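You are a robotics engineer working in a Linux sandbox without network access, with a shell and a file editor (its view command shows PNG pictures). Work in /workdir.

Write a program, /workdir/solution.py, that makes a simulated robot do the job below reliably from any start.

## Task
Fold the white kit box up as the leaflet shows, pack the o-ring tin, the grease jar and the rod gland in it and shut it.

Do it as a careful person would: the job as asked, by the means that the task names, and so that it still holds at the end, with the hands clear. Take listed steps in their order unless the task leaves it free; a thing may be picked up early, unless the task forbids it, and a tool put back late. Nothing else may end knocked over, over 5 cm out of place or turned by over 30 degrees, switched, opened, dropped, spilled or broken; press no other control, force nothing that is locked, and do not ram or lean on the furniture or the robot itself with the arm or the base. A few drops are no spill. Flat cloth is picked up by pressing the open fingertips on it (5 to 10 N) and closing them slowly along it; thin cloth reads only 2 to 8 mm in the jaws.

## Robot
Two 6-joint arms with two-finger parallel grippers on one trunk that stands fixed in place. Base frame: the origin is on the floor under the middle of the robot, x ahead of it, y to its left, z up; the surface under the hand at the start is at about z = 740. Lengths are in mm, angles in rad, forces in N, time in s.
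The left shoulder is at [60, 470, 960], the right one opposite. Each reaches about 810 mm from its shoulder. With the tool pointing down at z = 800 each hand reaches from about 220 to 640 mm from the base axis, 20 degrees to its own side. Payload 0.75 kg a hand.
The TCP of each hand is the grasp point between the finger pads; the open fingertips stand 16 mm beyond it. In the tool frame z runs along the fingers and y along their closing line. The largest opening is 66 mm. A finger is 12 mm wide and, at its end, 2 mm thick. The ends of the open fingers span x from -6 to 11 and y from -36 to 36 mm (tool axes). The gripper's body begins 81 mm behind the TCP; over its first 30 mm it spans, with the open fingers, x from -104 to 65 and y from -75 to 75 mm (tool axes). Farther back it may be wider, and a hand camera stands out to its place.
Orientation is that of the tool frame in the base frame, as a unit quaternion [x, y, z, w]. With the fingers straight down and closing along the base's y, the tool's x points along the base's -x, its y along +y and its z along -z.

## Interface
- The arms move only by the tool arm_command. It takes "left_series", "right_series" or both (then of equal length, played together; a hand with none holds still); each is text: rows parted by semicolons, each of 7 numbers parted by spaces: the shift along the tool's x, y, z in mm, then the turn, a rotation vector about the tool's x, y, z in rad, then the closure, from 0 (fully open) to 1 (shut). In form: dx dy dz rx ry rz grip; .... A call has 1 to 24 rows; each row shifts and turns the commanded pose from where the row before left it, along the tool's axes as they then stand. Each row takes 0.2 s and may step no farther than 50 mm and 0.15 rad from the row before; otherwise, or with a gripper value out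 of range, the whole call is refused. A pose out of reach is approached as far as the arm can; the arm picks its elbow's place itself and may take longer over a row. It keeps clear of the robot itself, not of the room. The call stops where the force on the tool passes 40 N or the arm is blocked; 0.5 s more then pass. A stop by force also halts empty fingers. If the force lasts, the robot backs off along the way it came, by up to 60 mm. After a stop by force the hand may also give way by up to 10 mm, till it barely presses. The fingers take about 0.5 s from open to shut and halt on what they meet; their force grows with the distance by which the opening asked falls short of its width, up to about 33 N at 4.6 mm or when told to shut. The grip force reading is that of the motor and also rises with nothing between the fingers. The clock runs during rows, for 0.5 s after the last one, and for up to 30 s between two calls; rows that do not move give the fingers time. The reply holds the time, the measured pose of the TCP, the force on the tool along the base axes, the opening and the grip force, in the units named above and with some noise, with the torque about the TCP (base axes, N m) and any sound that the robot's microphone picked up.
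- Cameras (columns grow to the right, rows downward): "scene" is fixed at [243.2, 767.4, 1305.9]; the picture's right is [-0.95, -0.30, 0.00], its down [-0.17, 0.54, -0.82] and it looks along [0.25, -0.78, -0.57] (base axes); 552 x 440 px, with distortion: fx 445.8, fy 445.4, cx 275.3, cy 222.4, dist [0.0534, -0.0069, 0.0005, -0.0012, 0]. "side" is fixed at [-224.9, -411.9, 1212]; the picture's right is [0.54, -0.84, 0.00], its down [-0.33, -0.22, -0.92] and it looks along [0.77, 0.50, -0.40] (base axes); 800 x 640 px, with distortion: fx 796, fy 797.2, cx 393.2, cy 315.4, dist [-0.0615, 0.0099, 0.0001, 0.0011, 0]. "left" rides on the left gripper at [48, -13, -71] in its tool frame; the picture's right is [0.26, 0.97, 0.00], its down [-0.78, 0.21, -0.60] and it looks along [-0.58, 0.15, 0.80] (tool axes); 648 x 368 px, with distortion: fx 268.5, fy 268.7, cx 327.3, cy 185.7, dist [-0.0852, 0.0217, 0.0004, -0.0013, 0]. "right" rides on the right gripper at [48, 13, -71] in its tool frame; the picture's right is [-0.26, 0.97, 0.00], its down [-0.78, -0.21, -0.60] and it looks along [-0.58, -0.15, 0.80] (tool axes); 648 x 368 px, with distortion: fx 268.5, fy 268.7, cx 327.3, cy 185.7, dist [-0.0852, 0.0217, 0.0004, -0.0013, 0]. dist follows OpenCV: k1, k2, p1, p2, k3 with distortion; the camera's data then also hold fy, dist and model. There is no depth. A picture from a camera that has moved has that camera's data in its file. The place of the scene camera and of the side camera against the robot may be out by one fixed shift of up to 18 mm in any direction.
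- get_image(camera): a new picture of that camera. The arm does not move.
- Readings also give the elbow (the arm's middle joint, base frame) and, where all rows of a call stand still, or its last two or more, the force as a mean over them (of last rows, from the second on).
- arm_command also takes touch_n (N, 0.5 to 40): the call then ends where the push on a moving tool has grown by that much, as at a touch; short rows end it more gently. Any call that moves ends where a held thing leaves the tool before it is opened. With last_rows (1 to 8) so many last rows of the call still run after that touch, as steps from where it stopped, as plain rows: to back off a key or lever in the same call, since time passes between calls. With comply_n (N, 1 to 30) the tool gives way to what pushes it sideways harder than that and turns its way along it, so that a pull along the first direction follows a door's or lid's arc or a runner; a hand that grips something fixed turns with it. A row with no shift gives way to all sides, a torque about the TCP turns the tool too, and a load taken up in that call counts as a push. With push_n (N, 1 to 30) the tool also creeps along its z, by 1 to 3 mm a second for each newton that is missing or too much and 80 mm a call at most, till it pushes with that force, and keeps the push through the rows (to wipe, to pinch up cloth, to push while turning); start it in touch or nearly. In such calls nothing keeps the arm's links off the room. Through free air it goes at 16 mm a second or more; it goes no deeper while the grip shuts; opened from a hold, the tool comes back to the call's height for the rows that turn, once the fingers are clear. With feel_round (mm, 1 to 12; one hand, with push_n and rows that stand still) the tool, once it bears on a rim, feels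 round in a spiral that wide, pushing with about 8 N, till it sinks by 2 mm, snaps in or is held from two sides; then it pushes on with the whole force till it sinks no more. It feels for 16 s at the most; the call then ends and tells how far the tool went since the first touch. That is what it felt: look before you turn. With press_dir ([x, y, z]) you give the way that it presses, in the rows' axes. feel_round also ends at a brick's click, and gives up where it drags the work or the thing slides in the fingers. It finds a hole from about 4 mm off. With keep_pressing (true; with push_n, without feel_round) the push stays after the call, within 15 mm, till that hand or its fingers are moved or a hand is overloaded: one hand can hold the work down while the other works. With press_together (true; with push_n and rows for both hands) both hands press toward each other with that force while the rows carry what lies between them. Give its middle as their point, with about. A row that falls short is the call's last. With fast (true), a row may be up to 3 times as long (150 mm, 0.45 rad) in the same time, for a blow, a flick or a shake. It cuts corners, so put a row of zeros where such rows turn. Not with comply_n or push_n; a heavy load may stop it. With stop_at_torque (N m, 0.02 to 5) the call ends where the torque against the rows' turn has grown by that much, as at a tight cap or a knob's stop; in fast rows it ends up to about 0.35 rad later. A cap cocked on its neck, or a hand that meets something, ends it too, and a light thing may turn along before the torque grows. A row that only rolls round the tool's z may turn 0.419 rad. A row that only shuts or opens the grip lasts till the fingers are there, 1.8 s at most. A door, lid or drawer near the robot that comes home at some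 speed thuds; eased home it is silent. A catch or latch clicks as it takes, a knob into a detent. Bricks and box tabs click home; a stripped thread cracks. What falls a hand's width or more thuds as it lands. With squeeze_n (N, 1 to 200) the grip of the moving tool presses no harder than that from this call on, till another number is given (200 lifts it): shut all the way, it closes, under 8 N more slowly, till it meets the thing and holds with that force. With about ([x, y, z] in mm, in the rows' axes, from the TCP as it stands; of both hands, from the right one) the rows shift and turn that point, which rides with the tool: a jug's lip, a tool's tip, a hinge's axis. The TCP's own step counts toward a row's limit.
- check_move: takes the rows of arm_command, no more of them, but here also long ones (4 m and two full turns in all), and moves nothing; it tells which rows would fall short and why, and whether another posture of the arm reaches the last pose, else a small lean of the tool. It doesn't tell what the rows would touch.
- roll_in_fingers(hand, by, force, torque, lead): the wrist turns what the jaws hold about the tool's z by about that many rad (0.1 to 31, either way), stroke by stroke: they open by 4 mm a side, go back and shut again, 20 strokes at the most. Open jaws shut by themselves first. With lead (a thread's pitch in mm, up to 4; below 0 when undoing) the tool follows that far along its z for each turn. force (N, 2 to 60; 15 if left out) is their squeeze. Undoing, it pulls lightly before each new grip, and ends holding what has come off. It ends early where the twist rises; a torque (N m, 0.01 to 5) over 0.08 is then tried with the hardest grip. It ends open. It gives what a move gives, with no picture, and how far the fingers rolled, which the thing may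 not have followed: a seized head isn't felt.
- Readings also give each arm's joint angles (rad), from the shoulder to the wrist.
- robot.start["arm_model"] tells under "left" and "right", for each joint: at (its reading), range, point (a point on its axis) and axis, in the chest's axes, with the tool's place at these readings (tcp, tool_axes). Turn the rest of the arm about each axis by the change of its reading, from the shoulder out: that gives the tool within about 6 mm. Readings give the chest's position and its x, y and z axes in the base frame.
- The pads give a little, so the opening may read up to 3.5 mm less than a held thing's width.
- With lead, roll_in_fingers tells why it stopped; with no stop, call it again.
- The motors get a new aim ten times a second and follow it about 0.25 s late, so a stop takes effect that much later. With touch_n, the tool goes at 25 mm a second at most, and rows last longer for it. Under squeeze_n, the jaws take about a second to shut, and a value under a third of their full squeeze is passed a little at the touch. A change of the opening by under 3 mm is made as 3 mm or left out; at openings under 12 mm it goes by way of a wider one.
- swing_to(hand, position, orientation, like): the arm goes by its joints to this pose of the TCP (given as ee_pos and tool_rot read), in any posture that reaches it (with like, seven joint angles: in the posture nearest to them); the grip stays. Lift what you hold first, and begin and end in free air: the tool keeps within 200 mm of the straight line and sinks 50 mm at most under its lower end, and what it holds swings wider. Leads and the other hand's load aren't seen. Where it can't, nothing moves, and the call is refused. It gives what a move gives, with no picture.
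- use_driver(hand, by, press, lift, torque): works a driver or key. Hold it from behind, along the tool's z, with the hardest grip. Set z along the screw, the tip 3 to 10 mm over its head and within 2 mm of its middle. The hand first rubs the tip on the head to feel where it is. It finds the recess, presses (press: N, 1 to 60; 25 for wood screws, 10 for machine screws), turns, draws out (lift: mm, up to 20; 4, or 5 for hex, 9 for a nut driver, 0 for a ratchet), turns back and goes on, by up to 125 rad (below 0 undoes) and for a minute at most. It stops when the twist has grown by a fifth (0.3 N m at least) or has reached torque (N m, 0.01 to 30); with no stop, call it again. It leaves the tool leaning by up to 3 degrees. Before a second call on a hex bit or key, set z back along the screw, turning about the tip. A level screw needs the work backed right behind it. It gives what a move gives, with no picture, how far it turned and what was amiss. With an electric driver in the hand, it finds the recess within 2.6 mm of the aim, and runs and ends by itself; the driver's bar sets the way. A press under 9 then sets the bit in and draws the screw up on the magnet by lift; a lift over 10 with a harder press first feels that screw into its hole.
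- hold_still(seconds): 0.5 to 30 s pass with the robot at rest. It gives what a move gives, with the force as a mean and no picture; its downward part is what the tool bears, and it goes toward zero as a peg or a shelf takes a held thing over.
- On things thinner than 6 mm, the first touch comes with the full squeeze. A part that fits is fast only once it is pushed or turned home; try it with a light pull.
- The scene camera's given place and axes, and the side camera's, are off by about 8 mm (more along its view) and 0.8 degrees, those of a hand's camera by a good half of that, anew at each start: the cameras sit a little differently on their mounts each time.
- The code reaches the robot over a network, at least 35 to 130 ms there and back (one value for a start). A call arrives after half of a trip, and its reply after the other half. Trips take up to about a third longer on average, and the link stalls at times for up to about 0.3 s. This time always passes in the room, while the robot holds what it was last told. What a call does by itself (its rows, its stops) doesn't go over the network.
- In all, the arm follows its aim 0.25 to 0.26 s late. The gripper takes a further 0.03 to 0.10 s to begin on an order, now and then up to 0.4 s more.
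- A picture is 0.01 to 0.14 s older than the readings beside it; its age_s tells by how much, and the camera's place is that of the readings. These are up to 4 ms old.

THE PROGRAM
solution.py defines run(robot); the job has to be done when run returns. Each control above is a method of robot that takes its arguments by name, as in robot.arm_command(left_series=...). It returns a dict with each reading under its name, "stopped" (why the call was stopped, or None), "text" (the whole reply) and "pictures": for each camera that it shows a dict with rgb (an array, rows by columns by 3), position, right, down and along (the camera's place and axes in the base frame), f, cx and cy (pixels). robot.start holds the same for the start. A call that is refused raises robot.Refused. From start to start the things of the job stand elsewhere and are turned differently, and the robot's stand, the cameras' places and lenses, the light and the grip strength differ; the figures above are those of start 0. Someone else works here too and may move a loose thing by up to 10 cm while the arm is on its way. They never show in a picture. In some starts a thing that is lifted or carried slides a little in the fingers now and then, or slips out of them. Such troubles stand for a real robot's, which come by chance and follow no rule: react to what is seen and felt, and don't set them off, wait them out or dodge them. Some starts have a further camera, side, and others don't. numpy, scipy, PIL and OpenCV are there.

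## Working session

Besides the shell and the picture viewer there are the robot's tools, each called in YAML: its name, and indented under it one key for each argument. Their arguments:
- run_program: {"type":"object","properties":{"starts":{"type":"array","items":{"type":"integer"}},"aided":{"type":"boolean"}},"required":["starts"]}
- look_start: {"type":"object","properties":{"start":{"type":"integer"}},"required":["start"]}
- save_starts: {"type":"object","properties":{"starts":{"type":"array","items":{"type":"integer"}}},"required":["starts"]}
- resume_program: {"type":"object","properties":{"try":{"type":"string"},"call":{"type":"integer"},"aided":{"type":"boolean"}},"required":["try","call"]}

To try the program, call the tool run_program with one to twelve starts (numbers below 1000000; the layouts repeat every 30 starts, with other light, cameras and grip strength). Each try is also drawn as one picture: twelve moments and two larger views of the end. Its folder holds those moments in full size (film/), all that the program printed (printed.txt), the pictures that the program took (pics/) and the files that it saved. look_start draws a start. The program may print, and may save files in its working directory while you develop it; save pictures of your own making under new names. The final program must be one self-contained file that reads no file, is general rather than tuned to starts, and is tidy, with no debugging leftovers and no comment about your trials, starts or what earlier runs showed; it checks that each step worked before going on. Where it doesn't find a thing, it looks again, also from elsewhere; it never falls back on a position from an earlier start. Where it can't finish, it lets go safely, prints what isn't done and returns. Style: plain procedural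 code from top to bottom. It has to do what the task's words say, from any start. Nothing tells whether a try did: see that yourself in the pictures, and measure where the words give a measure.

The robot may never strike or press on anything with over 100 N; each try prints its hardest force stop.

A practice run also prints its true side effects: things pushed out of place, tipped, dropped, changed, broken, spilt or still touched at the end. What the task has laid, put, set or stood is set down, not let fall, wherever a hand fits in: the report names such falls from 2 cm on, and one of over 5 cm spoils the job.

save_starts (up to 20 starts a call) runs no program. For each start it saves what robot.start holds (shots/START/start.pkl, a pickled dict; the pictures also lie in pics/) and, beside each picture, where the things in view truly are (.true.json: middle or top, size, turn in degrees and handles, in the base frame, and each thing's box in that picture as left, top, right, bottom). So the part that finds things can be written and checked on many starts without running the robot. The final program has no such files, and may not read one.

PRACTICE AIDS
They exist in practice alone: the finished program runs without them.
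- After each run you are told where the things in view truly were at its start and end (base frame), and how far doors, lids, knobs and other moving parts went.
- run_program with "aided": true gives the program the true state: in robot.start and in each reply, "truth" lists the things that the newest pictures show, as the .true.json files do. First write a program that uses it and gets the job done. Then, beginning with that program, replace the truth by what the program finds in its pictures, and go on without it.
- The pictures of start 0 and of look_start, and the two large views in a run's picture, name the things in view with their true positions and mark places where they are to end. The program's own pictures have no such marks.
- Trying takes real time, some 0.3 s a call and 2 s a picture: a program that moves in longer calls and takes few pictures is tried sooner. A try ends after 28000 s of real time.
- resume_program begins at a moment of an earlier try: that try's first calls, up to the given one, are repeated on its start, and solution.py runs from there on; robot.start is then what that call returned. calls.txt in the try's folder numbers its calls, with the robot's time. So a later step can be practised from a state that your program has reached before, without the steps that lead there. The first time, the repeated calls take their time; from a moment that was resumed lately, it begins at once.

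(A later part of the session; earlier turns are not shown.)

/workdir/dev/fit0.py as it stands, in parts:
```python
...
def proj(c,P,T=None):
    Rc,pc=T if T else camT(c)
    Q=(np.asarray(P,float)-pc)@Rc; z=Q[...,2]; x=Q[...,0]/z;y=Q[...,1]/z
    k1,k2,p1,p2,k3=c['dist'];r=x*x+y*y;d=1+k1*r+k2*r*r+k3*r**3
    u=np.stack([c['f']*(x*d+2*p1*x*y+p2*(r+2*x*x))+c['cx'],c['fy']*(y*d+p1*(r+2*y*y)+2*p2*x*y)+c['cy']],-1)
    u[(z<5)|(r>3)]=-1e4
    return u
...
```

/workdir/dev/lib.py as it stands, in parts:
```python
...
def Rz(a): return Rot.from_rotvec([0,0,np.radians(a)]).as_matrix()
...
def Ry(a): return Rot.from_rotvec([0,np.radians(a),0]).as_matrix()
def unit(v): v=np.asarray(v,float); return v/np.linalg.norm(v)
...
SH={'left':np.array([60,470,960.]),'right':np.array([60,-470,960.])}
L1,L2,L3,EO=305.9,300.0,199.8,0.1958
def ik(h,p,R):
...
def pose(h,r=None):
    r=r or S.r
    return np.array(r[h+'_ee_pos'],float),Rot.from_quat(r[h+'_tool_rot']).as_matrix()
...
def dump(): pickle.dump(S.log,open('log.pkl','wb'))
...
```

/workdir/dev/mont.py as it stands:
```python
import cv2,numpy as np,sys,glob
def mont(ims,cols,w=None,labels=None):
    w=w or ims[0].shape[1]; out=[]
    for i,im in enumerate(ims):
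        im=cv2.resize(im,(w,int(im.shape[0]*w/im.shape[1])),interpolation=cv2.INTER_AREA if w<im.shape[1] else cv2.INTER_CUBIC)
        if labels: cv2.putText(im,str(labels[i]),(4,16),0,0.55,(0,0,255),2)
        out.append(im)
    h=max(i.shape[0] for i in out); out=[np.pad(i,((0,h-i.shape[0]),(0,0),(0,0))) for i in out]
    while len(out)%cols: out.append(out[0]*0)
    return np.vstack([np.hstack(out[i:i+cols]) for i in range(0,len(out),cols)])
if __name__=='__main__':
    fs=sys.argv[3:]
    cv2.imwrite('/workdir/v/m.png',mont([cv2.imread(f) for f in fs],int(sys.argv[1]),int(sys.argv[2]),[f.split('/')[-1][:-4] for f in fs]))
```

```bash
cd /workdir; cat > dev/fing2.py <<'E'
from fit0 import *
from scipy.optimize import least_squares
np.set_printoptions(precision=2)
def mount(h):
    s=1 if h=='left' else -1
    return Rot.from_euler('ZYX',[90-s*14.85,0,-36.65],degrees=True).as_matrix(),np.array([48,-13*s,-71.])
def fmodel(m,op=66):
    xa,xb,zt,kb,ka,ma,ya,yo,mb=m
    segs=[]
    for s in(1,-1):
        y=op/2+yo
        segs+=[((xb+2,s*y,zt),(xa-2,s*y,zt),(0,0,1)),((xb-kb*2,s*(y+mb*2),zt-2),(xb-kb*40,s*(y+mb*40),zt-40),(-1,0,0)),((xa+ka*3,s*(y+ya+ma*3),zt-3),(xa+ka*28,s*(y+ya+ma*28),zt-28),(1,s*1.,0))]
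    P=[];T=[];N=[]
    for a,b,n in segs:
        a=np.array(a);b=np.array(b)
        for u in np.linspace(0,1,10): P.append(a+(b-a)*u);T.append(unit(b-a));N.append(n)
    return np.array(P),np.array(T),np.array(N,float)
def up(T,x): return Rot.from_rotvec(x[:3]).as_matrix()@T[0],T[1]+x[3:]
def normals(c,T,P,Tn,N):
    u=proj(c,P,T); t=proj(c,P+Tn*.3,T)-u; t/=np.linalg.norm(t,axis=1,keepdims=True); n=np.c_[t[:,1],-t[:,0]]
    return u,n*np.sign(((proj(c,P+N*.3,T)-u)*n).sum(1))[:,None]
def meas(c,T,M,rg):
    g=c.setdefault('g',cv2.GaussianBlur(c['rgb'].astype(np.float32).mean(2),(0,0),0.6))
    u,n=normals(c,T,*M); s=np.arange(-rg-2,rg+2.01,.25); X=u[:,None]+n[:,None]*s[None,:,None]
    pr=map_coordinates(g,[X[...,1],X[...,0]],order=1,mode='nearest'); d=pr[:,12:-4]-pr[:,4:-12]; d[pr[:,:-16]>75]=0
    k=d.argmax(1); return u+n*s[8:-8][k][:,None],n,d.max(1)>25
m=np.array([8,-3,16,.2,.25,.3,1.,0.,0]); K=len(m)
D=[]
for s in range(30):
    d=pickle.load(open(f'shots/{s}/start.pkl','rb'))
    for h in('left','right'): D.append([h,[(d['pictures'][h],d[h+'_opening'])],np.zeros(6)])
for s in(0,7,12,26):
    L=pickle.load(open(f'runs/005_start{s}/log.pkl','rb'))
    for h in('left','right'): D.append([h,[(e['pic'],e['read'][h+'_opening']) for e in L if e['cam']==h][:3],np.zeros(6)])
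W=np.array([1/0.006]*3+[1/3]*3)
for outer in range(4):
    obs=[]
    for e in D:
        h,cs,x=e
        for rg in((25,15,8,4) if outer<2 else (6,3,2)):
            ob=[meas(c,up(mount(h),x),fmodel(m,op),rg) for c,op in cs]; Ms=[fmodel(m,op) for c,op in cs]
            x=least_squares(lambda x:np.concatenate([((proj(c,M[0],up(mount(h),x))-tg)*n).sum(1)[ok]/max(1,rg/4) for (c,op),M,(tg,n,ok) in zip(cs,Ms,ob)]+[x*W]),x,loss='soft_l1',x_scale=1/W).x
        e[2]=x; obs.append(ob)
    def f(z):
        o=[];idx=[]; Ms={}
        for i,(e,ob) in enumerate(zip(D,obs)):
            x=z[K+6*i:K+6+6*i]; T=up(mount(e[0]),x)
            for (c,op),(tg,n,ok) in zip(e[1],ob):
                if op not in Ms: Ms[op]=fmodel(z[:K],op)[0]
                o+=[((proj(c,Ms[op],T)-tg)*n).sum(1)*ok/.5]; idx+=[i]*60
            o+=[x*W]; idx+=[i]*6
        return np.concatenate(o),np.array(idx)
    z=np.r_[m,np.concatenate([e[2] for e in D])]
    for it in range(5):
        r0,idx=f(z); J=np.zeros((len(r0),len(z)))
        for k in range(K): dz=z*0;dz[k]=1e-4;J[:,k]=(f(z+dz)[0]-r0)/1e-4
        for k in range(6):
            dz=z*0;dz[K+k::6]=1e-5;J[np.arange(len(r0)),K+6*idx+k]=(f(z+dz)[0]-r0)/1e-5
        w=1/(1+(r0/2)**2); H=J.T@(J*w[:,None]); g=J.T@(w*r0)
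        z=z-np.linalg.solve(H,g)
    m=z[:K]
    for i,e in enumerate(D): e[2]=z[K+6*i:K+6+6*i]
    X=z[K:].reshape(-1,6)*[57.3,57.3,57.3,1,1,1]
    print(m.round(3).tolist(),np.median(abs(f(z)[0]))*.5,X[::2].mean(0),X[1::2].mean(0),X.std(0))
print(np.c_[X[-8:],X[[0,1,14,15,24,25,52,53]]])
E
python3 dev/fing2.py
```

```text
[7.828, -2.001, 16.134, 0.33, 0.211, 0.405, 1.673, -0.003, 0.079] 0.14617925845446408 [-0.07 -0.01 -0.06  0.04  1.29 -0.07] [-0.05  0.01  0.02 -0.29 -0.74  0.43] [0.24 0.21 0.25 3.42 3.1  4.07]
[7.734, -2.098, 16.078, 0.355, 0.202, 0.429, 1.937, -0.013, 0.096] 0.1447771359815383 [-0.15 -0.02 -0.04  0.03  1.18 -0.06] [-0.02  0.01 -0.02 -0.3  -0.72  0.41] [0.26 0.22 0.25 3.46 3.12 4.07]
[7.692, -2.11, 16.057, 0.356, 0.202, 0.429, 2.035, -0.02, 0.097] 0.18260067709974243 [-0.15 -0.02 -0.04  0.01  1.17 -0.06] [-0.03  0.   -0.04 -0.29 -0.75  0.4 ] [0.28 0.23 0.26 3.46 3.1  4.07]
[7.69, -2.1, 16.069, 0.356, 0.203, 0.427, 2.08, -0.018, 0.097] 0.18631854997253072 [-0.15 -0.01 -0.03  0.01  1.17 -0.06] [-0.03  0.   -0.04 -0.28 -0.76  0.41] [0.28 0.24 0.26 3.45 3.09 4.08]
[[-0.07  0.26 -0.32  1.66  5.63  1.3  -0.13  0.24 -0.34  1.62  5.54  1.5 ]
 [-0.18 -0.23  0.16 -1.35 -1.07  4.4  -0.16 -0.29  0.2  -1.28 -0.98  4.38]
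 [-0.16  0.2   0.22 -0.07  2.84  0.09 -0.24  0.14  0.19 -0.06  2.72  0.34]
 [-0.45  0.5  -0.06  1.28  2.57 -2.77 -0.21  0.51  0.03  1.19  2.98 -2.65]
 [-0.67 -0.13 -0.    6.13  0.49 -5.41 -0.64 -0.1  -0.01  6.04  0.51 -5.45]
 [ 0.07 -0.09 -0.16  5.39 -1.54  1.74  0.06 -0.03 -0.14  5.29 -1.47  1.65]
 [ 0.14 -0.08  0.22 -0.17 -0.47 -1.62  0.   -0.17  0.12 -0.13 -0.78 -1.47]
 [-0.27 -0.41 -0.11 -0.09 -9.75 -0.1  -0.2  -0.42 -0.08 -0.1  -9.6  -0.06]]
```

```bash
cd /workdir; cat > dev/vis.py <<'E'
from scipy.ndimage import map_coordinates
TABLE=740.0; CARD=2.7
def H(R,p): T=np.eye(4); T[:3,:3]=R; T[:3,3]=p; return T
def inv(T): return H(T[:3,:3].T,-T[:3,:3].T@T[:3,3])
def app(T,P): return np.asarray(P,float)@T[:3,:3].T+T[:3,3]
def nudge(x): return H(Rot.from_rotvec(x[:3]).as_matrix(),x[3:6])
def diff(A,B):
    D=inv(A)@B; return np.r_[Rot.from_matrix(D[:3,:3]).as_rotvec(),D[:3,3]]
def given(c):
    U,_,V=np.linalg.svd(np.column_stack([c['right'],c['down'],c['along']])); return H(U@V,c['position'])
def pix(c,Q):
    z=np.maximum(Q[...,2],1e-3); x=Q[...,0]/z;y=Q[...,1]/z
    k1,k2,p1,p2,k3=c['dist'];r=np.minimum(x*x+y*y,3);d=1+k1*r+k2*r*r+k3*r**3
    return np.stack([c['f']*(x*d+2*p1*x*y+p2*(r+2*x*x))+c['cx'],c['fy']*(y*d+p1*(r+2*y*y)+2*p2*x*y)+c['cy']],-1)
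def project(c,T,P): return pix(c,app(inv(T),P))
def mount0(h):
    s=1 if h=='left' else -1
    return H(Rot.from_euler('ZYX',[90-s*14.85,0,-36.65],degrees=True).as_matrix(),[48,-13*s,-71.])
def finger_edges(op):
    P=[];T=[];N=[]; y=op/2
    for s in(1,-1):
        for a,b,n in [((0,y,16.07),(5.6,y,16.07),(0,0,1)),((-2.8,y+.2,14.07),(-16.3,y+3.9,-23.9),(-1,0,0)),((8.3,y+3.36,13.07),(13.4,y+14,-11.9),(1,1,0))]:
            a,b,n=np.array([a,b,n])*[1,s,1]
            for u in np.linspace(0,1,10): P.append(a+(b-a)*u);T.append(unit(b-a));N.append(n)
    return np.array(P),np.array(T),np.array(N,float)
def normals(c,T,P,Tn,N):
    u=project(c,T,P); t=project(c,T,P+Tn*.3)-u; t/=np.linalg.norm(t,axis=1,keepdims=True)+1e-12; n=np.c_[t[:,1],-t[:,0]]
    return u,n*np.sign(((project(c,T,P+N*.3)-u)*n).sum(1))[:,None],t
def gauss_newton(f,x,steps,W,scale,x0=None,its=3):
    x0=np.zeros(len(x)) if x0 is None else x0
    for _ in range(its):
        r=f(x); J=np.array([(f(x+d)-r)/d.sum() for d in np.diag(steps)]).T
        w=1/(1+(r/(2*scale))**2)/scale**2; A=J.T@(J*w[:,None])
        x=x-np.linalg.solve(A+W,J.T@(w*r)+W@(x-x0))
    return x,A,f(x)
def fit_mount(h,c,op):
    g=cv2.GaussianBlur(c['rgb'].astype(np.float32).mean(2),(0,0),0.6); M=finger_edges(op); x=np.zeros(6)
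    W=np.diag([1/.005]*3+[1/3.6]*3)**2
    for rg in(30,22,15,8,4,2,2):
        u,n,_=normals(c,mount0(h)@nudge(x),*M); s=np.arange(-rg-2,rg+2.01,.25); X=u[:,None]+n[:,None]*s[None,:,None]
        pr=map_coordinates(g,[X[...,1],X[...,0]],order=1,mode='nearest'); d=pr[:,12:-4]-pr[:,4:-12]; d[pr[:,:-16]>75]=0
        tg=u+n*s[8:-8][d.argmax(1)][:,None]; ok=d.max(1)>25
        x,A,r=gauss_newton(lambda x:((project(c,mount0(h)@nudge(x),M[0])-tg)*n).sum(1)[ok],x,[1e-4]*3+[.01]*3,W,rg/5)
    return mount0(h)@nudge(x),(abs(r)<0.8).sum()/len(ok)
def finger_mask(c,M,op):
    m=np.zeros(c['rgb'].shape[:2],np.uint8); y=op/2
    for s in(1,-1):
        V=np.array([(x,s*(y+yy),z) for x,yy,z in[(-2.1,0,16),(7.7,0,16),(7.7,2,16),(-2.1,2,16),(-22,5,-40),(19,5,-40),(19,26,-40),(-22,26,-40)]])
        V2=np.array([(x,s*(y+yy),z) for x in(-26,21) for yy,z in[(5,-40),(28,-40),(28,-62),(4,-62)]])
        for U in(V,V2):
            E=np.array([a+(b-a)*u for a in U for b in U for u in(0,.25,.5)])
            cv2.fillConvexPoly(m,cv2.convexHull(np.clip(project(c,M,E),-3000,3000).astype(np.int32)),1)
    return cv2.dilate(m,np.ones((5,5)))>0
HALF=[(0,-198.6),(35,-198.6),None,(38,-201.8),(68,-201.8),None,(71,-198.6),(91.7,-198.6),(94,-143),None,(99,-142.2),(139,-142.2),(148,-123),(148,-83.3),None,(149.5,-83.3),(149.5,83.3),None,(148,83.3),(147,124),(138,142.4),(104,142.4),None,(104,151),(115,160.5),(123,171.5),(130,185),(135,196),(134.2,277),(91.5,294),None,(86,303),(75.5,345),(0,345)]
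LINES=[((38,-79.5),(68,-79.5),1,3.),((98.8,-88),(98.8,-136),1,1.8),((98,88),(98,136),1,2.),((96.5,-75),(96.5,75),2,5),((0,86.6),(90,86.6),2,5),((0,-86.6),(90,-86.6),2,5),((103,83.3),(143,83.3),2,5),((103,-83.3),(143,-83.3),2,5),((0,139.4),(85,139.4),2,5),((91.5,152),(91.5,288),2,5),((0,300.5),(80,300.5),2,5)]
def blank(step=5):
    P=[];N=[];K=[];I=[]
    segs=[(a,b,0,0) for a,b in zip(HALF,HALF[1:]) if a and b]+LINES
    for s in(1,-1):
        for i,(a,b,k,w) in enumerate(segs):
            a=np.array(a,float);b=np.array(b,float);L=np.linalg.norm(b-a); t=(b-a)/L; n=max(1,int((L-3)/step))
            for u in (np.arange(n)-(n-1)/2)*step+L/2:
                P.append([*((a+t*u)*[s,1]),CARD]);N.append([t[1]*s,-t[0],0]);K.append(k);I.append(i)
    return np.array(P),np.cross([0,0,1],N),np.array(N),np.array(K),np.array(I),segs
def search(c,T,P,Tn,N,K,rg,mask):
    if 'g' not in c: c['g']=cv2.GaussianBlur(c['rgb'].astype(np.float32),(0,0),0.7); c['white']=np.percentile(c['g'][...,2],92)
    g=c['g']; white=c['white']; u,n,t=normals(c,T,P,Tn,N); hh,ww=g.shape[:2]
    s=np.arange(-rg-5,rg+5.01,.5); X=u[:,None]+n[:,None]*s[None,:,None]
    get=lambda im,X,**k:map_coordinates(im,[X[...,1],X[...,0]],order=1,cval=np.nan,**k)
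    pr=np.mean([get(g[...,2],X+t[:,None]*k) for k in(-1.5,0,1.5)],0)/white
    if mask is not None: pr[get(mask.astype(np.float32),X)>0]=np.nan
    at=lambda k:pr[:,10+k:pr.shape[1]-10+k]
    step=np.where(at(-6)>0.72,at(-2)-at(2),0)/0.13
    slit=np.where(np.minimum(at(-10),at(10))>0.72,np.minimum(at(-10),at(10))-(at(-2)+at(0)+at(2))/3,0)/0.13
    lo=(at(-3)+at(-1)+at(1)+at(3))/4
    crease=np.where((lo>0.65)&(abs(at(-10)-at(10))<0.06),(at(-10)+at(-9)+at(9)+at(10))/4-lo,0)/0.03
    d=np.nan_to_num(np.choose(K[:,None],[step,slit,crease])); d[np.isnan(at(-10)+at(10)+at(0))]=0
    k=(d*(1-0.3*(s[10:-10]/rg)**2)).argmax(1); r=np.arange(len(P)); ok=(d[r,k]>1)&(k>0)&(k<d.shape[1]-1)&(app(inv(T),P)[:,2]>20)
    k=np.clip(k,1,d.shape[1]-2)
    k=np.clip(k+np.stack([d[r,k-1],d[r,k],d[r,k+1]]).argmax(0)-1,1,d.shape[1]-2)
    a,b,e=d[r,k-1],d[r,k],d[r,k+1]; ok&=(a>0)&(e>0)
    off=s[10:-10][k]+0.5*np.clip((a-e)/(2*(a-2*b+e)-1e-9),-.5,.5)
    return u+n*off[:,None],n,ok
def fit_view(c,T0,M,W,mask,ranges):
    P,Tn,N,K=M[:4]; x=np.zeros(6)
    for rg in ranges:
        tg,n,ok=search(c,T0@nudge(x),P,Tn,N,K,rg,mask)
        if rg>8: ok&=K<2
        wt=np.where(K==2,0.5,1)[ok]
        x,A,r=gauss_newton(lambda x:((project(c,T0@nudge(x),P[ok])-tg[ok])*n[ok]).sum(1)*wt,x,[1e-4]*3+[.01]*3,W,max(0.6,rg/3),its=2)
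    T=T0@nudge(x); res=np.full(len(P),np.nan); res[ok]=-r/wt/((project(c,T,P+N)-project(c,T,P))*n).sum(1)[ok]
    return T,A,r,res
def fk(h,q):
    s=1 if h=='right' else -1
    def J(ax,a): return H(Rot.from_rotvec(np.eye(3)[ax]*a).as_matrix(),[0,0,0])
    def Z(l): return H(np.eye(3),[0,0,l])
    return H(np.eye(3),SH[h])@J(2,s*q[0])@J(1,q[1]+EO)@Z(L1)@J(1,q[2]-EO)@Z(L2)@J(2,s*q[3])@J(1,q[4])@Z(L3)@J(2,s*q[5])
E
cat > dev/kin.py <<'E'
import sys;sys.path.insert(0,'/workdir/dev')
exec(open('/workdir/dev/lib.py').read()); exec(open('/workdir/dev/vis.py').read())
from mont import mont
np.set_printoptions(precision=1)
def boxT(tr):
    T={t['name']:t for t in tr}; b=T['white kit box']; return b
BOX={11:(411,9.7,0.45),0:(455,49,8.0),12:(435,21,-9),26:(388,42,-6),7:(401,111,-1)}
import json,glob
def truebox(s):
    T={}
    for f in glob.glob(f'/workdir/shots/{s}/pics/*.true.json'):
        for t in json.load(open(f))['things']: T[t['name'][14:]]=t
    m={'':(0,0),'back wall':(0,113.1),'front wall':(0,-113.2),'inner wall':(0,-172.6),'left back ear':(-123,112.5),'left front ear':(-123,-112.7),'left side':(-123,0),'lid':(0,221.2),'right back ear':(123,112.5),'right front ear':(123,-112.7),'right side':(123,0),'wall top':(0,-143.1)}
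    A=np.array([m[k] for k in m if k in T]);B=np.array([T[k]['centre'][:2] for k in m if k in T])
    a=(A-A.mean(0))@[1,1j];b=(B-B.mean(0))@[1,1j]; yaw=np.degrees(np.angle((b*a.conj()).sum()))
    return H(Rz(yaw),np.r_[B.mean(0)-Rz(yaw)[:2,:2]@A.mean(0),740])
if __name__=='__main__':
  M=blank(); OUT=[];RES=[]
  for run,s in(('004_start11',11),('005_start0',0),('005_start12',12),('005_start26',26),('005_start7',7)):
    L=pickle.load(open(f'runs/{run}/log.pkl','rb')); B=truebox(s); d=pickle.load(open(f'shots/{s}/start.pkl','rb'))
    for h in('left','right'):
        if s==7 and h=='right': continue
        Mt,qual=fit_mount(h,d['pictures'][h],66); E=[e for e in L if e['cam']==h]; dR=np.zeros(3); dp=np.zeros(3)
        for rep in range(2):
          out=[]
          for e in E:
            c=e['pic']; p,R=pose(h,e['read']); mask=finger_mask(c,Mt,e['read'][h+'_opening']); best=None
            for g in([dR] if rep else [np.zeros(3),[.06,0,0],[-.06,0,0],[0,.06,0],[0,-.06,0]]):
                T0=inv(B)@H(Rot.from_rotvec(g).as_matrix()@R,p+dp)@Mt
                W=np.diag([1/(.02 if rep else .05)]*3+[1/6]*3)**2
                T,A,r,res=fit_view(c,T0,M,W,mask,(14,8,5,3,3) if rep else (30,20,12,8,4,3)); sc=(abs(r)<1).sum()
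                if best is None or sc>best[0]: best=(sc,T,A,r,res)
            sc,T,A,r,res=best; tool=B@T@inv(Mt)
            out.append(dict(s=s,h=h,sc=sc,n=len(r),cam=B@T,A=A,Mt=Mt,read=e['read'],cmd=e['cmd'][h],rot=Rot.from_matrix(tool[:3,:3]@R.T).as_rotvec(),dp=tool[:3,3]-p,res=res,given=given(c)))
          good=[o for o in out if o['sc']>60]
          dR=np.median([o['rot'] for o in good],0); dp=np.median([o['dp'] for o in good],0)
        print(s,h,qual,dR*57.3,dp)
        if s in(0,):
          for o in out: print('   ',o['sc'],o['n'],o['rot']*57.3,o['dp'],np.sqrt(np.diag(np.linalg.inv(o['A']+W)))*[57.3,57.3,57.3,1,1,1])
        OUT+=out
  pickle.dump(OUT,open('v/kin.pkl','wb'))
  RES=np.array([o['res'] for o in OUT if o['sc']>100]); I=M[4]
  for i,sg in enumerate(M[5]):
      k=np.where(I==i)[0]; n=len(k)//2; m=np.nanmedian(np.r_[RES[:,k[:n]],RES[:,k[n:]]],0); print(sg,m[[0,n//2,-1]],np.isfinite(RES[:,k]).mean().round(2))
E
time python3 dev/kin.py 2>&1 | grep -v -i warn
```

```text
11 left 1.0 [ 2.8 -1.1 -1.2] [ 15.  -18.5  -3.5]
11 right 1.0 [-3.8 -5.1  3.8] [ 11.  -14.6  -1.5]
0 left 1.0 [-0.6 -1.  -3. ] [-10.7 -21.    0.8]
    276 277 [-1.6 -0.2 -3.4] [-11.  -18.9   0.5] [0.2 0.2 0.1 1.2 1.1 0.3]
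    159 163 [-1.3 -0.4 -3.4] [-11.8 -21.1   0.8] [0.1 0.2 0.1 0.8 0.7 0.3]
    186 187 [-1.  -1.  -3.3] [-10.2 -20.9  -0.2] [0.1 0.1 0.  0.5 0.6 0.3]
    170 175 [-0.5 -1.  -3. ] [ -9.6 -21.3   1.9] [0.2 0.2 0.  0.8 0.8 0.4]
    167 170 [ 0.5 -2.  -2.3] [-10.7 -22.1   2.1] [0.2 0.3 0.1 1.  1.  0.4]
    159 168 [ 0.4 -2.1 -2. ] [-11.  -21.4   3. ] [0.2 0.2 0.1 0.7 0.7 0.3]
    197 202 [-1.2 -0.8 -3.4] [-10.6 -20.3   0.5] [0.1 0.1 0.1 0.8 0.5 0.2]
    126 130 [-0.6 -1.1 -3. ] [-11.2 -21.    1.2] [0.1 0.2 0.1 1.1 0.5 0.4]
    171 171 [ 0.2 -1.5 -2.7] [-10.5 -21.    1.9] [0.2 0.2 0.1 0.8 0.8 0.4]
    140 143 [ 0.5 -0.4 -3. ] [-11.8 -21.3   0.3] [0.2 0.2 0.1 0.9 0.9 0.6]
    122 122 [-0.6 -1.9 -2.7] [ -9.2 -20.    1.5] [0.3 0.3 0.1 1.5 1.6 0.9]
    260 264 [-0.  -0.4 -3.5] [-13.  -20.9   0.2] [0.1 0.1 0.  0.6 0.4 0.2]
    306 320 [-1.8  0.2 -3.1] [ -9.4 -20.8  -1.3] [0.1 0.1 0.1 0.5 0.6 0.1]
0 right 0.9666666666666667 [ 1.  -3.2  0.3] [-16.7  -7.1   3.5]
    331 338 [ 1.  -3.1 -0.7] [-14.2  -7.4   2.3] [0.1 0.1 0.1 0.9 1.  0.2]
    232 253 [ 0.6 -3.5 -0.5] [-15.9  -7.6   1.6] [0.1 0.1 0.1 0.5 0.4 0.1]
    231 249 [ 1.5 -3.4 -0.4] [-16.4  -6.9   2.2] [0.1 0.1 0.  0.4 0.4 0.2]
    131 132 [ 1.  -3.4  0.5] [-16.1  -7.4   4.4] [0.2 0.2 0.1 0.7 0.9 0.7]
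    115 115 [ 1.3 -3.1  0.8] [-19.5  -6.8   6.7] [0.3 0.3 0.1 1.1 1.4 0.9]
    148 152 [ 1.  -2.6  1.2] [-22.1  -5.5   8.8] [0.2 0.2 0.1 0.7 0.7 0.4]
    263 299 [ 0.8 -3.6 -0.7] [-16.7  -7.3   2.3] [0.1 0.1 0.  0.6 0.4 0.2]
    289 291 [ 1.  -3.3  0.3] [-16.2  -7.1   3.5] [0.1 0.1 0.1 0.6 0.4 0.4]
    259 266 [ 1.  -2.9  0.6] [-19.   -6.1   6.2] [0.1 0.1 0.1 0.4 0.6 0.3]
    137 138 [ 1.  -1.9  2.1] [-23.1  -2.5   7.5] [0.2 0.3 0.1 1.1 1.  0.6]
    275 277 [ 0.3 -3.2 -0.8] [-17.   -9.4   0.6] [0.1 0.1 0.1 0.8 0.7 0.5]
    221 223 [ 2.2 -2.2  1.6] [-22.   -1.2   6.1] [0.1 0.1 0.1 0.5 0.4 0.3]
    247 259 [ 0.3 -3.7 -0.3] [-14.9 -10.5  -0.9] [0.1 0.1 0.1 0.5 0.7 0.2]
12 left 1.0 [0.  1.7 0.8] [ 12.2 -17.7  -1.9]
12 right 1.0 [-4.  -2.8  3.8] [  8.  -18.1  -3.9]
26 left 1.0 [ 1.1 -1.1 -1.6] [  2.  -20.7  -2.8]
26 right 0.9833333333333333 [-0.   0.3  0.2] [  2.4 -21.8  -0.3]
7 left 1.0 [-2.4  1.7  1.8] [ 17.3 -28.9   1.4]
((0, -198.6), (35, -198.6), 0, 0) [-0.2 -0.2 -0.2] 0.42
((38, -201.8), (68, -201.8), 0, 0) [-0.4 -0.4 -0.4] 0.41
((71, -198.6), (91.7, -198.6), 0, 0) [-0.3 -0.3 -0.3] 0.39
((91.7, -198.6), (94, -143), 0, 0) [-0.3  0.   0.1] 0.43
((99, -142.2), (139, -142.2), 0, 0) [1.  0.9 0.9] 0.4
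((139, -142.2), (148, -123), 0, 0) [-0.3 -0.2 -0.1] 0.33
((148, -123), (148, -83.3), 0, 0) [ 0.  -0.1 -0.3] 0.36
((149.5, -83.3), (149.5, 83.3), 0, 0) [ 0.1  0.1 -0.4] 0.36
((148, 83.3), (147, 124), 0, 0) [-0.8 -0.3 -0. ] 0.35
((147, 124), (138, 142.4), 0, 0) [-0.4 -0.5 -0.6] 0.33
((138, 142.4), (104, 142.4), 0, 0) [0.5 0.6 0.7] 0.35
((104, 151), (115, 160.5), 0, 0) [1.1 1.  1. ] 0.36
((115, 160.5), (123, 171.5), 0, 0) [0.7 0.6 0.6] 0.33
((123, 171.5), (130, 185), 0, 0) [0.8 0.9 0.9] 0.3
((130, 185), (135, 196), 0, 0) [1.1 1.1 1.1] 0.28
((135, 196), (134.2, 277), 0, 0) [0.9 1.  1.1] 0.25
((134.2, 277), (91.5, 294), 0, 0) [ 0.1  0.  -0.1] 0.22
((86, 303), (75.5, 345), 0, 0) [-0.4 -0.5 -0.9] 0.2
((75.5, 345), (0, 345), 0, 0) [-0.1 -0.2 -0.4] 0.18
((38, -79.5), (68, -79.5), 1, 3.0) [0.2 0.2 0.2] 0.57
((98.8, -88), (98.8, -136), 1, 1.8) [-0.1 -0.3 -0.3] 0.46
((98, 88), (98, 136), 1, 2.0) [-0.3 -0.3 -0.4] 0.41
((96.5, -75), (96.5, 75), 2, 5) [ 0.2 -0.7 -0.4] 0.46
((0, 86.6), (90, 86.6), 2, 5) [0.3 0.2 0.3] 0.5
((0, -86.6), (90, -86.6), 2, 5) [-0.4  0.3 -0.7] 0.41
((103, 83.3), (143, 83.3), 2, 5) [0.2 0.2 0.1] 0.37
((103, -83.3), (143, -83.3), 2, 5) [-1.5 -1.  -0.4] 0.36
((0, 139.4), (85, 139.4), 2, 5) [-0.1  0.1 -0.3] 0.43
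((91.5, 152), (91.5, 288), 2, 5) [-0.3 -0.7 -1. ] 0.28
((0, 300.5), (80, 300.5), 2, 5) [0.5 0.5 0. ] 0.22
real	0m37.775s
user	0m36.906s
sys	0m0.243s
```

```bash
cd /workdir; sed -i "s/for t in json.load(open(f))\['things'\]: T\[t\['name'\]\[14:\]\]=t/for t in json.load(open(f))['things']: T[t['name'].replace('white kit box','').strip()]=t/" dev/kin.py; sed -i 's/if s in(0,):/if s in():/; s/  for i,sg in enumerate(M\[5\]):/  for i,sg in enumerate(M[5][:0]):/' dev/kin.py
python3 - <<'E'
s=open('/workdir/dev/vis.py').read()
a=s.index('HALF=');b=s.index('def blank')
s=s[:a]+'''HALF=[(0,-198.4),(35,-198.4),None,(38,-201.4),(68,-201.4),None,(71,-198.4),(91.4,-198.4),(94.1,-143),None,(99.5,-143),(138.5,-143),(148,-123),(147.7,-83.3),None,(149.5,-83.3),(149.5,83.3),None,(147.3,83.3),(147,123.5),(137.3,143),(104,143),None,(104.7,150.2),(115.6,159.9),(123.6,171),(130.9,184.5),(136,195.7),(135.3,276.7),(91.5,293.9),None,(85.6,303),(74.7,344.8),(0,344.8)]
LINES=[((38,-79.7),(68,-79.7),1,3.),((99,-88),(99,-136),1,1.8),((97.7,88),(97.7,136),1,2.),((96.2,-75),(96.2,75),2,5),((0,86.4),(90,86.4),2,5),((103,83.2),(143,83.2),2,5),((103,-82.6),(143,-82.6),2,5),((0,139.4),(85,139.4),2,5),((91,152),(91,288),2,5),((0,300.2),(80,300.2),2,5)]
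'''+s[b:]
open('/workdir/dev/vis.py','w').write(s)
E
python3 dev/kin.py 2>&1 | grep -v -i warn
cat > dev/kin2.py <<'E'
from kin import *
from scipy.optimize import least_squares
O=pickle.load(open('v/kin.pkl','rb'))
def q6(o): return np.array(o['read'][o['h']+'_joint angles'])[[0,1,3,4,5,6]]
# reading consistency
for o in O[:40:4]:
    p,R=pose(o['h'],o['read']); T=fk(o['h'],q6(o)); print(diff(H(R,p),T)*[57.3,57.3,57.3,1,1,1],diff(T@mount0(o['h']),o['given'])*[57.3,57.3,57.3,1,1,1])
def grav(h,q):
    a=q[1]+EO; b=q[1]+q[2]
    T=fk(h,q); z=T[:3,2]; 
    s=1 if h=='right' else -1
    Rf=Rz(57.3*s*q[0])@Ry(57.3*b); ax5=Rf@Rz(57.3*s*q[3])@[0,1,0]; m=np.cross(z,[0,0,-1.])
    t4=s*m@Rf[:,2]; t5=m@ax5; t3=np.sin(b)*1.0+0.25*m@Rf[:,1]; t2=1.4*np.sin(a)+t3
    return np.array([0,t2/2,t3,t4,t5,0])
def pred(o,x):
    q=q6(o); h=o['h']
    T=H(np.eye(3),SH[h])@nudge(x[18:24])@H(np.eye(3),-SH[h])@fk(h,q+x[:6]+x[6:12]*grav(h,q))@nudge(x[12:18])@o['Mt']
    return T
for name,sig in(('joints',[.05]*6+[1e-6]*6+[.005]*3+[1]*3+[1e-6]*6),('joints+sag',[.05]*6+[.03]*6+[.005]*3+[1]*3+[1e-6]*6),('joints+base',[.05]*6+[1e-6]*6+[.005]*3+[1]*3+[.02]*3+[5]*3),('all',[.05]*6+[.03]*6+[.02]*3+[3]*3+[.02]*3+[5]*3)):
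  print(name); sig=np.array(sig)
  for key in sorted({(o['s'],o['h']) for o in O}):
    G=[o for o in O if (o['s'],o['h'])==key and o['sc']>80]
    Ls=[np.linalg.cholesky(np.linalg.inv(np.linalg.inv(o['A']+np.eye(6)*1e-6)*2+np.diag([.002]*3+[.4]*3)**2)).T for o in G]
    f=lambda x:np.concatenate([L@diff(o['cam'],pred(o,x*sig)) for L,o in zip(Ls,G)]+[x])
    r=least_squares(f,np.zeros(24),loss='soft_l1',f_scale=2); x=r.x*sig
    E=[]
    for o in G:
        a=o['cam']@inv(o['Mt']); b=pred(o,x)@inv(o['Mt']); E.append(np.r_[Rot.from_matrix(a[:3,:3]@b[:3,:3].T).as_rotvec()*57.3,a[:3,3]-b[:3,3]])
    E=np.array(E); print(key,len(G),'cost %.0f'%r.cost,'rms',np.sqrt((E**2).mean(0)),'q',x[:6]*57.3,'sag',x[7:11]*57.3,'tool',x[12:18]*[57.3,57.3,57.3,1,1,1],'base',x[18:]*[57.3,57.3,57.3,1,1,1])
E
python3 dev/kin2.py
```

```text
11 left 1.0 [ 2.8 -1.1 -0.6] [ 2.7  5.1 -3.5]
11 right 1.0 [-3.9 -5.1  4.2] [ 1.2  7.4 -1.8]
0 left 1.0 [-0.5 -1.  -2.5] [-1.4 -0.6  0.7]
0 right 0.9666666666666667 [ 1.  -3.2  0.9] [-6.9 12.8  3.9]
12 left 1.0 [0.  1.6 1.3] [ 1.8  5.6 -1.9]
12 right 1.0 [-3.9 -2.9  4.4] [-1.6  5.1 -4. ]
26 left 1.0 [ 1.  -1.2 -1.6] [ 0.4  0.2 -2.9]
26 right 0.9833333333333333 [-0.   0.2  0.3] [ 0.7 -1.2 -0.5]
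7 left 1.0 [-2.7  1.6  3.6] [0.6 0.3 1.7]
[-0.   0.1  0.  -0.3 -0.1  0.5] [-0.  -0.  -0.1  0.   0.7 -0.7]
[-0.   0.1 -0.  -0.1  0.2 -0.2] [-0.  -0.  -0.  -0.   0.5 -0.4]
[ 0.   0.  -0.   0.4  0.  -0.2] [-0.  -0.  -0.1  0.7  0.6 -0.4]
[-0.   0.1 -0.1  0.  -0.5 -0.1] [-0.1  0.   0.  -0.2 -0.3 -0.4]
[-0.1  0.1 -0.   0.   0.1 -0.1] [-0.   0.  -0.  -0.6 -0.1 -0.8]
[-0.   0.1 -0.1  0.   0.2  0.5] [-0.  -0.   0.   0.1 -0.7 -0.3]
[ 0.1  0.  -0.1  0.   0.  -0.3] [-0.   0.  -0.   0.3 -1.1  0.4]
[ 0.   0.  -0.   0.1  0.   0.1] [-0.1  0.   0.  -0.2  0.   0.6]
[-0.   0.1 -0.  -0.  -0.7  0. ] [ 0.   0.1 -0.   1.  -0.8  0.2]
[-0.   0.1  0.1  0.1 -0.   0.6] [ 0.   0.   0.  -0.6  0.9 -1.3]
joints
(0, 'left') 13 cost 33 rms [0.2 0.2 0.1 0.8 1.1 0.6] q [ 0.1 -0.6  0.9  0.4 -1.2 -2.6] sag [0. 0. 0. 0.] tool [ 0.2 -0.2  0.   0.7  0.   0.9] base [-0.  0. -0.  0.  0.  0.]
(0, 'right') 13 cost 58 rms [0.2 0.3 0.2 0.8 1.2 0.9] q [ 1.8 -0.6  0.9 -2.5 -2.8  1.8] sag [ 0.  0.  0. -0.] tool [-0.1 -0.1  0.   0.4  1.   0.3] base [-0. -0. -0.  0.  0.  0.]
(7, 'left') 12 cost 103 rms [0.4 0.2 0.4 1.3 3.1 1. ] q [-0.1 -0.  -0.6  1.   0.6  3.4] sag [-0.  0.  0.  0.] tool [ 0.4 -0.2 -0.   1.1  2.6  1.5] base [-0.  0.  0. -0.  0.  0.]
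(11, 'left') 18 cost 78 rms [0.2 0.2 0.1 0.4 1.4 1.4] q [ 0.6  0.8 -0.7 -3.   1.4  0.9] sag [-0. -0.  0.  0.] tool [ 0.1 -0.1 -0.  -0.5  0.5  0.1] base [-0. -0. -0.  0.  0.  0.]
(11, 'right') 14 cost 55 rms [0.3 0.2 0.2 1.2 1.3 0.8] q [ 2.8  1.1 -1.  -6.8 -0.4  0.9] sag [ 0. -0. -0.  0.] tool [ 0.   0.1  0.   0.5  0.9 -0.5] base [-0. -0. -0.  0.  0.  0.]
(12, 'left') 13 cost 36 rms [0.2 0.2 0.1 0.6 0.9 0.6] q [-0.7  0.  -0.1  1.   1.2  0.5] sag [-0. -0. -0.  0.] tool [-0.  -0.2 -0.   0.   0.8  1. ] base [-0.  0. -0.  0.  0.  0.]
(12, 'right') 12 cost 75 rms [0.4 0.3 0.2 0.9 1.7 0.9] q [ 1.1  0.9 -0.8 -3.9  0.7 -2.2] sag [ 0.  0. -0.  0.] tool [ 0.  -0.1 -0.  -1.4  1.5 -0.8] base [-0. -0. -0. -0.  0.  0.]
(26, 'left') 13 cost 13 rms [0.1 0.1 0.1 0.6 0.6 0.4] q [ 0.4  0.4 -0.2 -1.8  0.2 -0.3] sag [-0.  0. -0.  0.] tool [ 0.2 -0.1  0.   0.3  0.3  0.6] base [-0.  0. -0.  0.  0.  0.]
(26, 'right') 12 cost 26 rms [0.2 0.2 0.2 0.5 1.3 0.7] q [-0.3 -0.   0.2  0.8 -0.1 -1. ] sag [ 0.  0.  0. -0.] tool [-0.  -0.  -0.   0.1  0.2  0.3] base [-0. -0.  0.  0.  0.  0.]
joints+sag
(0, 'left') 13 cost 31 rms [0.2 0.2 0.1 0.7 1.  0.6] q [ 0.1 -0.3 -0.1  0.4 -1.2 -2.6] sag [-0.3  1.1  0.  -0.1] tool [ 0.2 -0.2  0.   0.6  0.1  1.2] base [-0.  0.  0.  0.  0.  0.]
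(0, 'right') 13 cost 56 rms [0.2 0.3 0.2 0.8 1.2 0.7] q [ 1.8 -1.8  1.8 -2.5 -2.8  1.8] sag [ 1.1 -0.9  0.  -0. ] tool [-0.1 -0.1  0.   0.4  1.   0.1] base [-0. -0.  0. -0.  0.  0.]
(7, 'left') 12 cost 91 rms [0.4 0.3 0.3 1.  2.8 1.3] q [-0.1  0.9 -3.   1.1  0.4  3.4] sag [-1.   2.6  0.5  0.3] tool [ 0.4 -0.1 -0.   0.9  2.9  0.9] base [-0.  0. -0.  0.  0.  0.]
(11, 'left') 18 cost 56 rms [0.2 0.2 0.1 0.5 1.3 0.7] q [ 0.6  2.  -2.  -3.1  1.5  0.9] sag [-1.2  1.3  1.3  0.3] tool [ 0.1 -0.1 -0.  -0.3  0.6  0.8] base [ 0. -0. -0. -0.  0.  0.]
(11, 'right') 14 cost 42 rms [0.3 0.2 0.1 1.  1.1 0.7] q [ 2.8 -0.2  2.9 -6.8 -0.3  0.9] sag [ 1.3 -4.2  0.2  0.9] tool [ 0.1  0.2  0.   0.4  1.  -0.1] base [-0. -0.  0.  0.  0.  0.]
(12, 'left') 13 cost 31 rms [0.2 0.2 0.1 0.5 0.9 0.4] q [-0.7  1.1 -1.3  1.   1.2  0.5] sag [-1.   1.2 -0.1 -0.1] tool [ 0.  -0.2 -0.   0.   0.9  0.8] base [-0.  0.  0.  0.  0.  0.]
(12, 'right') 12 cost 69 rms [0.4 0.3 0.2 0.8 1.8 0.7] q [ 1.1  0.1 -0.9 -3.9  0.6 -2.2] sag [ 0.8  0.1 -0.4  0.2] tool [ 0.  -0.1 -0.  -1.3  1.4 -0.8] base [-0. -0.  0.  0.  0.  0.]
(26, 'left') 13 cost 10 rms [0.1 0.1 0.1 0.5 0.5 0.4] q [ 0.4  0.9 -1.3 -1.7  0.1 -0.3] sag [-0.7  1.2 -0.1  0. ] tool [ 0.2 -0.1  0.   0.2  0.3  0.8] base [-0. -0. -0. -0.  0.  0.]
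(26, 'right') 12 cost 24 rms [0.2 0.2 0.2 0.5 1.3 0.8] q [-0.3 -0.3 -0.1  0.9 -0.1 -1. ] sag [ 0.2  0.3  0.1 -0.1] tool [-0.  -0.  -0.  -0.   0.2  0.3] base [-0. -0.  0.  0.  0.  0.]
joints+base
(0, 'left') 13 cost 13 rms [0.1 0.1 0.1 0.4 0.6 0.5] q [-0.1  0.2 -0.1  0.2 -0.8 -2.8] sag [-0.  0.  0. -0.] tool [ 0.1 -0.1  0.   0.3 -0.1 -0.1] base [-0.5 -0.1  0.  -3.7  1.6 -3. ]
(0, 'right') 13 cost 20 rms [0.1 0.1 0.1 0.5 0.6 0.6] q [ 0.8 -0.  -0.6 -2.6 -2.5  0.9] sag [ 0.  0.  0. -0.] tool [-0.1 -0.1  0.   0.2  0.1  0.5] base [ -0.2   0.4   0.1 -10.8   2.8   2.1]
(7, 'left') 12 cost 93 rms [0.3 0.2 0.4 1.3 2.9 0.8] q [-0.  -0.4 -0.6  0.8  0.6  3.5] sag [ 0.  0. -0.  0.] tool [ 0.3 -0.1 -0.   1.3  1.6 -0.6] base [-0.1  0.1  0.   0.6  1.1 -5.6]
(11, 'left') 18 cost 29 rms [0.2 0.1 0.1 0.5 0.5 0.6] q [ 1.  -0.1  0.6 -2.7  1.8  1.3] sag [0. 0. 0. 0.] tool [ 0.1 -0.  -0.  -0.2  0.1 -1.7] base [-0.3 -0.7 -0.2  8.1 -0.5 -9.2]
(11, 'right') 14 cost 19 rms [0.2 0.2 0.1 0.5 0.7 1. ] q [ 1.9  0.4 -0.2 -6.5 -1.2  0.3] sag [ 0. -0. -0. -0.] tool [0.  0.1 0.  0.6 0.2 0.4] base [-0.8  0.   0.3 -4.1  5.   5.2]
(12, 'left') 13 cost 12 rms [0.1 0.1 0.1 0.3 0.4 0.4] q [-0.2  0.3  0.2  0.9  1.3  0.9] sag [-0.  0.  0. -0.] tool [-0.1 -0.1 -0.   0.3  0.1 -0.2] base [-0.7 -0.2  0.   5.1  2.  -3.1]
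(12, 'right') 12 cost 37 rms [0.2 0.1 0.1 0.6 0.9 0.7] q [ 0.9  2.5 -1.3 -3.8  0.6 -2.2] sag [ 0. -0.  0. -0.] tool [-0.2 -0.3 -0.  -1.   0.7  0.3] base [ 0.3 -0.4  0.1 -1.   1.1  9.9]
(26, 'left') 13 cost 10 rms [0.1 0.1 0.1 0.5 0.5 0.4] q [ 0.4  0.5 -0.3 -1.8  0.3 -0.3] sag [-0.  0. -0.  0.] tool [ 0.2 -0.1  0.   0.2  0.1 -0.2] base [-0.3 -0.2 -0.1  0.   0.1 -2.8]
(26, 'right') 12 cost 12 rms [0.2 0.2 0.2 0.4 1.  0.6] q [-0.2 -0.3  0.1  1.1 -0.1 -0.9] sag [ 0.  0.  0. -0.] tool [-0.1 -0.  -0.   0.2 -0.2  0.4] base [-0.6  0.  -0.   0.2  0.5  2.5]
all
(0, 'left') 13 cost 12 rms [0.1 0.1 0.1 0.3 0.5 0.5] q [-0.1  0.9 -0.4  0.2 -0.8 -2.5] sag [-0.2  0.1  0.2 -0.1] tool [ 0.2 -0.1  0.4  0.3  0.  -0.3] base [-0.7 -0.2  0.  -4.2  1.7 -2.3]
(0, 'right') 13 cost 18 rms [0.1 0.1 0.1 0.5 0.6 0.6] q [ 0.8 -0.8 -0.5 -2.6 -2.5  0.8] sag [ 0.5  0.1  0.1 -0.1] tool [-0.1 -0.1  0.1  0.2  0.1  0.5] base [ -0.3   0.5   0.1 -10.7   3.4   1.2]
(7, 'left') 12 cost 79 rms [0.3 0.3 0.3 0.9 2.6 1.2] q [-0.2  1.1 -3.6  0.8  0.4  2.9] sag [-0.9  2.5 -0.1  0.3] tool [ 0.2 -0.1 -0.4  1.6  2.1 -0.6] base [-0.1  0.3  0.  -2.9  2.2 -2.6]
(11, 'left') 18 cost 26 rms [0.1 0.1 0.1 0.4 0.5 0.6] q [ 1.   0.1  0.1 -2.7  1.7  1.1] sag [-0.1  0.4  0.7  0.2] tool [ 0.1 -0.  -0.2 -0.2  0.1 -0.5] base [-0.3 -0.7 -0.2  7.9 -0.6 -8.1]
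(11, 'right') 14 cost 17 rms [0.2 0.2 0.1 0.5 0.7 0.9] q [ 2.  -0.3  1.2 -6.6 -1.   0.3] sag [ 0.6 -1.5  0.1  0.2] tool [0.  0.1 0.1 0.6 0.4 0.1] base [-0.8  0.1  0.3 -3.3  5.   3. ]
(12, 'left') 13 cost 10 rms [0.1 0.1 0.1 0.3 0.4 0.4] q [-0.2  1.1 -0.6  0.9  1.2  0.8] sag [-0.5  0.7  0.  -0.1] tool [-0.1 -0.2 -0.1  0.3  0.2 -0. ] base [-0.8 -0.3  0.   4.7  2.3 -1.8]
(12, 'right') 12 cost 33 rms [0.1 0.2 0.1 0.7 0.8 0.6] q [ 0.9  1.9 -0.7 -3.7  0.5 -1.9] sag [ 0.5 -0.3  0.6 -0.1] tool [-0.2 -0.4 -0.3 -1.3  0.6  1.1] base [ 0.4 -0.5  0.1 -0.8  1.5 10. ]
(26, 'left') 13 cost 8 rms [0.1 0.1 0.1 0.5 0.4 0.4] q [ 0.4  0.7 -1.1 -1.8  0.3 -0.3] sag [-0.5  1.1 -0.1 -0. ] tool [ 0.2 -0.1  0.   0.2  0.3 -0.1] base [-0.2 -0.1 -0.1  0.2 -0.3 -2.7]
(26, 'right') 12 cost 11 rms [0.1 0.2 0.2 0.4 0.9 0.7] q [-0.3 -0.5  0.1  1.1 -0.1 -0.8] sag [ 0.1  0.3  0.5 -0.1] tool [-0.  -0.1 -0.1 -0.  -0.2  1.2] base [-0.5 -0.  -0.   0.1  1.5  1.8]
```

```bash
cd /workdir; cat > dev/fr.py <<'E'
from kin import *
np.set_printoptions(precision=2)
for run,s in(('004_start11',11),('005_start0',0),('005_start12',12),('005_start26',26)):
    L=pickle.load(open(f'runs/{run}/log.pkl','rb'))
    for h in('left','right'):
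        E=[e for e in L if e['cam']==h]; prev=None; R=[]
        for e in E:
            q=np.array(e['read'][h+'_joint angles'])[[0,1,3,4,5,6]]; qc,d=ik(h,*e['cmd'][h])
            if qc is None or abs(q-qc).max()>.1: break
            g3=np.sin(q[1]+q[2]); g2=1.4*np.sin(q[1]+EO)+g3
            if prev is not None:
                R.append(np.r_[(q-qc)*57.3,(qc-prev)*57.3,g2,g3])
                if s==11 and h=='right': print((q-qc)*57.3,np.round((qc-prev)*57.3),round(g2,2))
            prev=qc
        R=np.array(R); o=[]
        for j in range(6):
            up=R[R[:,6+j]>3,j];dn=R[R[:,6+j]<-3,j]
            o.append('%.2f/%.2f(%.2f)'%(np.median(up),np.median(dn),max(up.std(),dn.std())) if len(up) and len(dn) else '-')
        print(s,h,*o)
E
python3 dev/fr.py
```

```text
11 left -0.24/0.01(0.13) -0.66/1.22(0.13) -0.24/0.32(0.22) 0.48/0.83(0.36) -0.21/0.15(0.20) -0.43/-0.02(0.29)
[-0.14  0.26 -0.21 -0.29  0.37 -0.14] [ 30.  55. -57.  -0.   2.  30.] 2.11
[-0.02 -0.02 -0.89 -0.29  0.59 -0.02] [  0.   2.  12.   0. -14.   0.] 2.12
[ 0.09  2.12 -0.73 -0.29  0.52  0.32] [ -6. -17.  30.  -0. -13.  -6.] 1.79
[-0.08 -0.32  0.42 -0.39 -0.04  0.07] [  2.   2. -19.   3.  31.   2.] 1.88
[ 0.27  1.96 -0.55  0.11  0.28  0.15] [-15.  -5.  19.  -4. -19. -15.] 1.76
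[ 0.14  1.54 -0.69 -0.17  0.49  0.14] [-18. -13.  23.   1. -21. -18.] 1.4
[-0.24 -0.26  0.35 -0.11 -0.01  0.15] [ 16.   9. -18.  -0.   9. -74.] 1.64
[ 0.26  1.63 -0.41  0.12 -0.06  0.22] [ -3.  -6.   1. -16.  17.   0.] 1.58
[-0.01  0.08  0.01 -0.52  0.27  0.2 ] [ 14.  29. -40.  16.  -0.  10.] 2.13
[ 0.22  2.41 -0.78 -0.52  0.28  0.29] [ -5.  -2.   4.  -0.  -2. -50.] 2.12
[-0.26  2.27 -0.93  0.11  0.82 -0.24] [  8.  -5.  20.  -7. -50. -17.] 1.96
[-0.14  1.98 -0.36 -0.18  0.47 -0.06] [  0.   0.   0.   0.  -0. 240.] 1.95
[ 0.12  2.3  -0.7  -0.43  0.18  0.52] [ -7.  -3.   3.   8.   5. -43.] 1.92
[-0.42  2.17 -0.29  0.25  0.16 -0.11] [ 12.  -1.   2. -10.   0. -71.] 1.89
[ 0.08  0.4  -0.21 -0.29  0.35 -0.  ] [-9.  2. -9.  9. 36. 75.] 1.95
[ 0.08  0.4  -0.32 -0.29  0.46 -0.02] [ 0.  0.  0.  0.  0. 45.] 1.95
[-0.05  2.39 -1.14 -0.29  0.54  0.23] [  2. -20.  18.  -0.   2. -88.] 1.6
11 right -0.24/0.14(0.14) 0.08/2.04(0.31) -0.78/0.01(0.27) -0.43/0.11(0.09) -0.01/0.52(0.17) -0.02/0.15(0.21)
0 left -0.19/0.09(0.09) -0.94/1.62(1.10) -0.31/0.44(0.95) 0.19/0.17(0.32) -0.08/0.35(0.42) -0.49/-0.10(0.32)
0 right -0.18/0.18(0.12) 0.16/2.27(1.14) -0.75/-0.52(0.49) -0.74/-0.39(0.36) 0.26/0.78(0.33) -0.24/0.11(0.21)
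12 left -0.12/0.13(0.09) -0.74/1.63(1.13) -0.35/0.22(0.34) 0.06/0.10(0.11) 0.16/0.36(0.24) -0.42/0.11(0.42)
12 right -0.14/0.08(0.00) 0.32/2.37(0.00) -0.78/-0.86(0.18) - - -
26 left -0.15/0.36(0.19) -0.81/1.10(0.01) -0.47/0.65(0.07) - - -
26 right -0.05/0.06(0.00) 0.22/2.24(0.20) -0.33/-0.48(0.40) - - -
```

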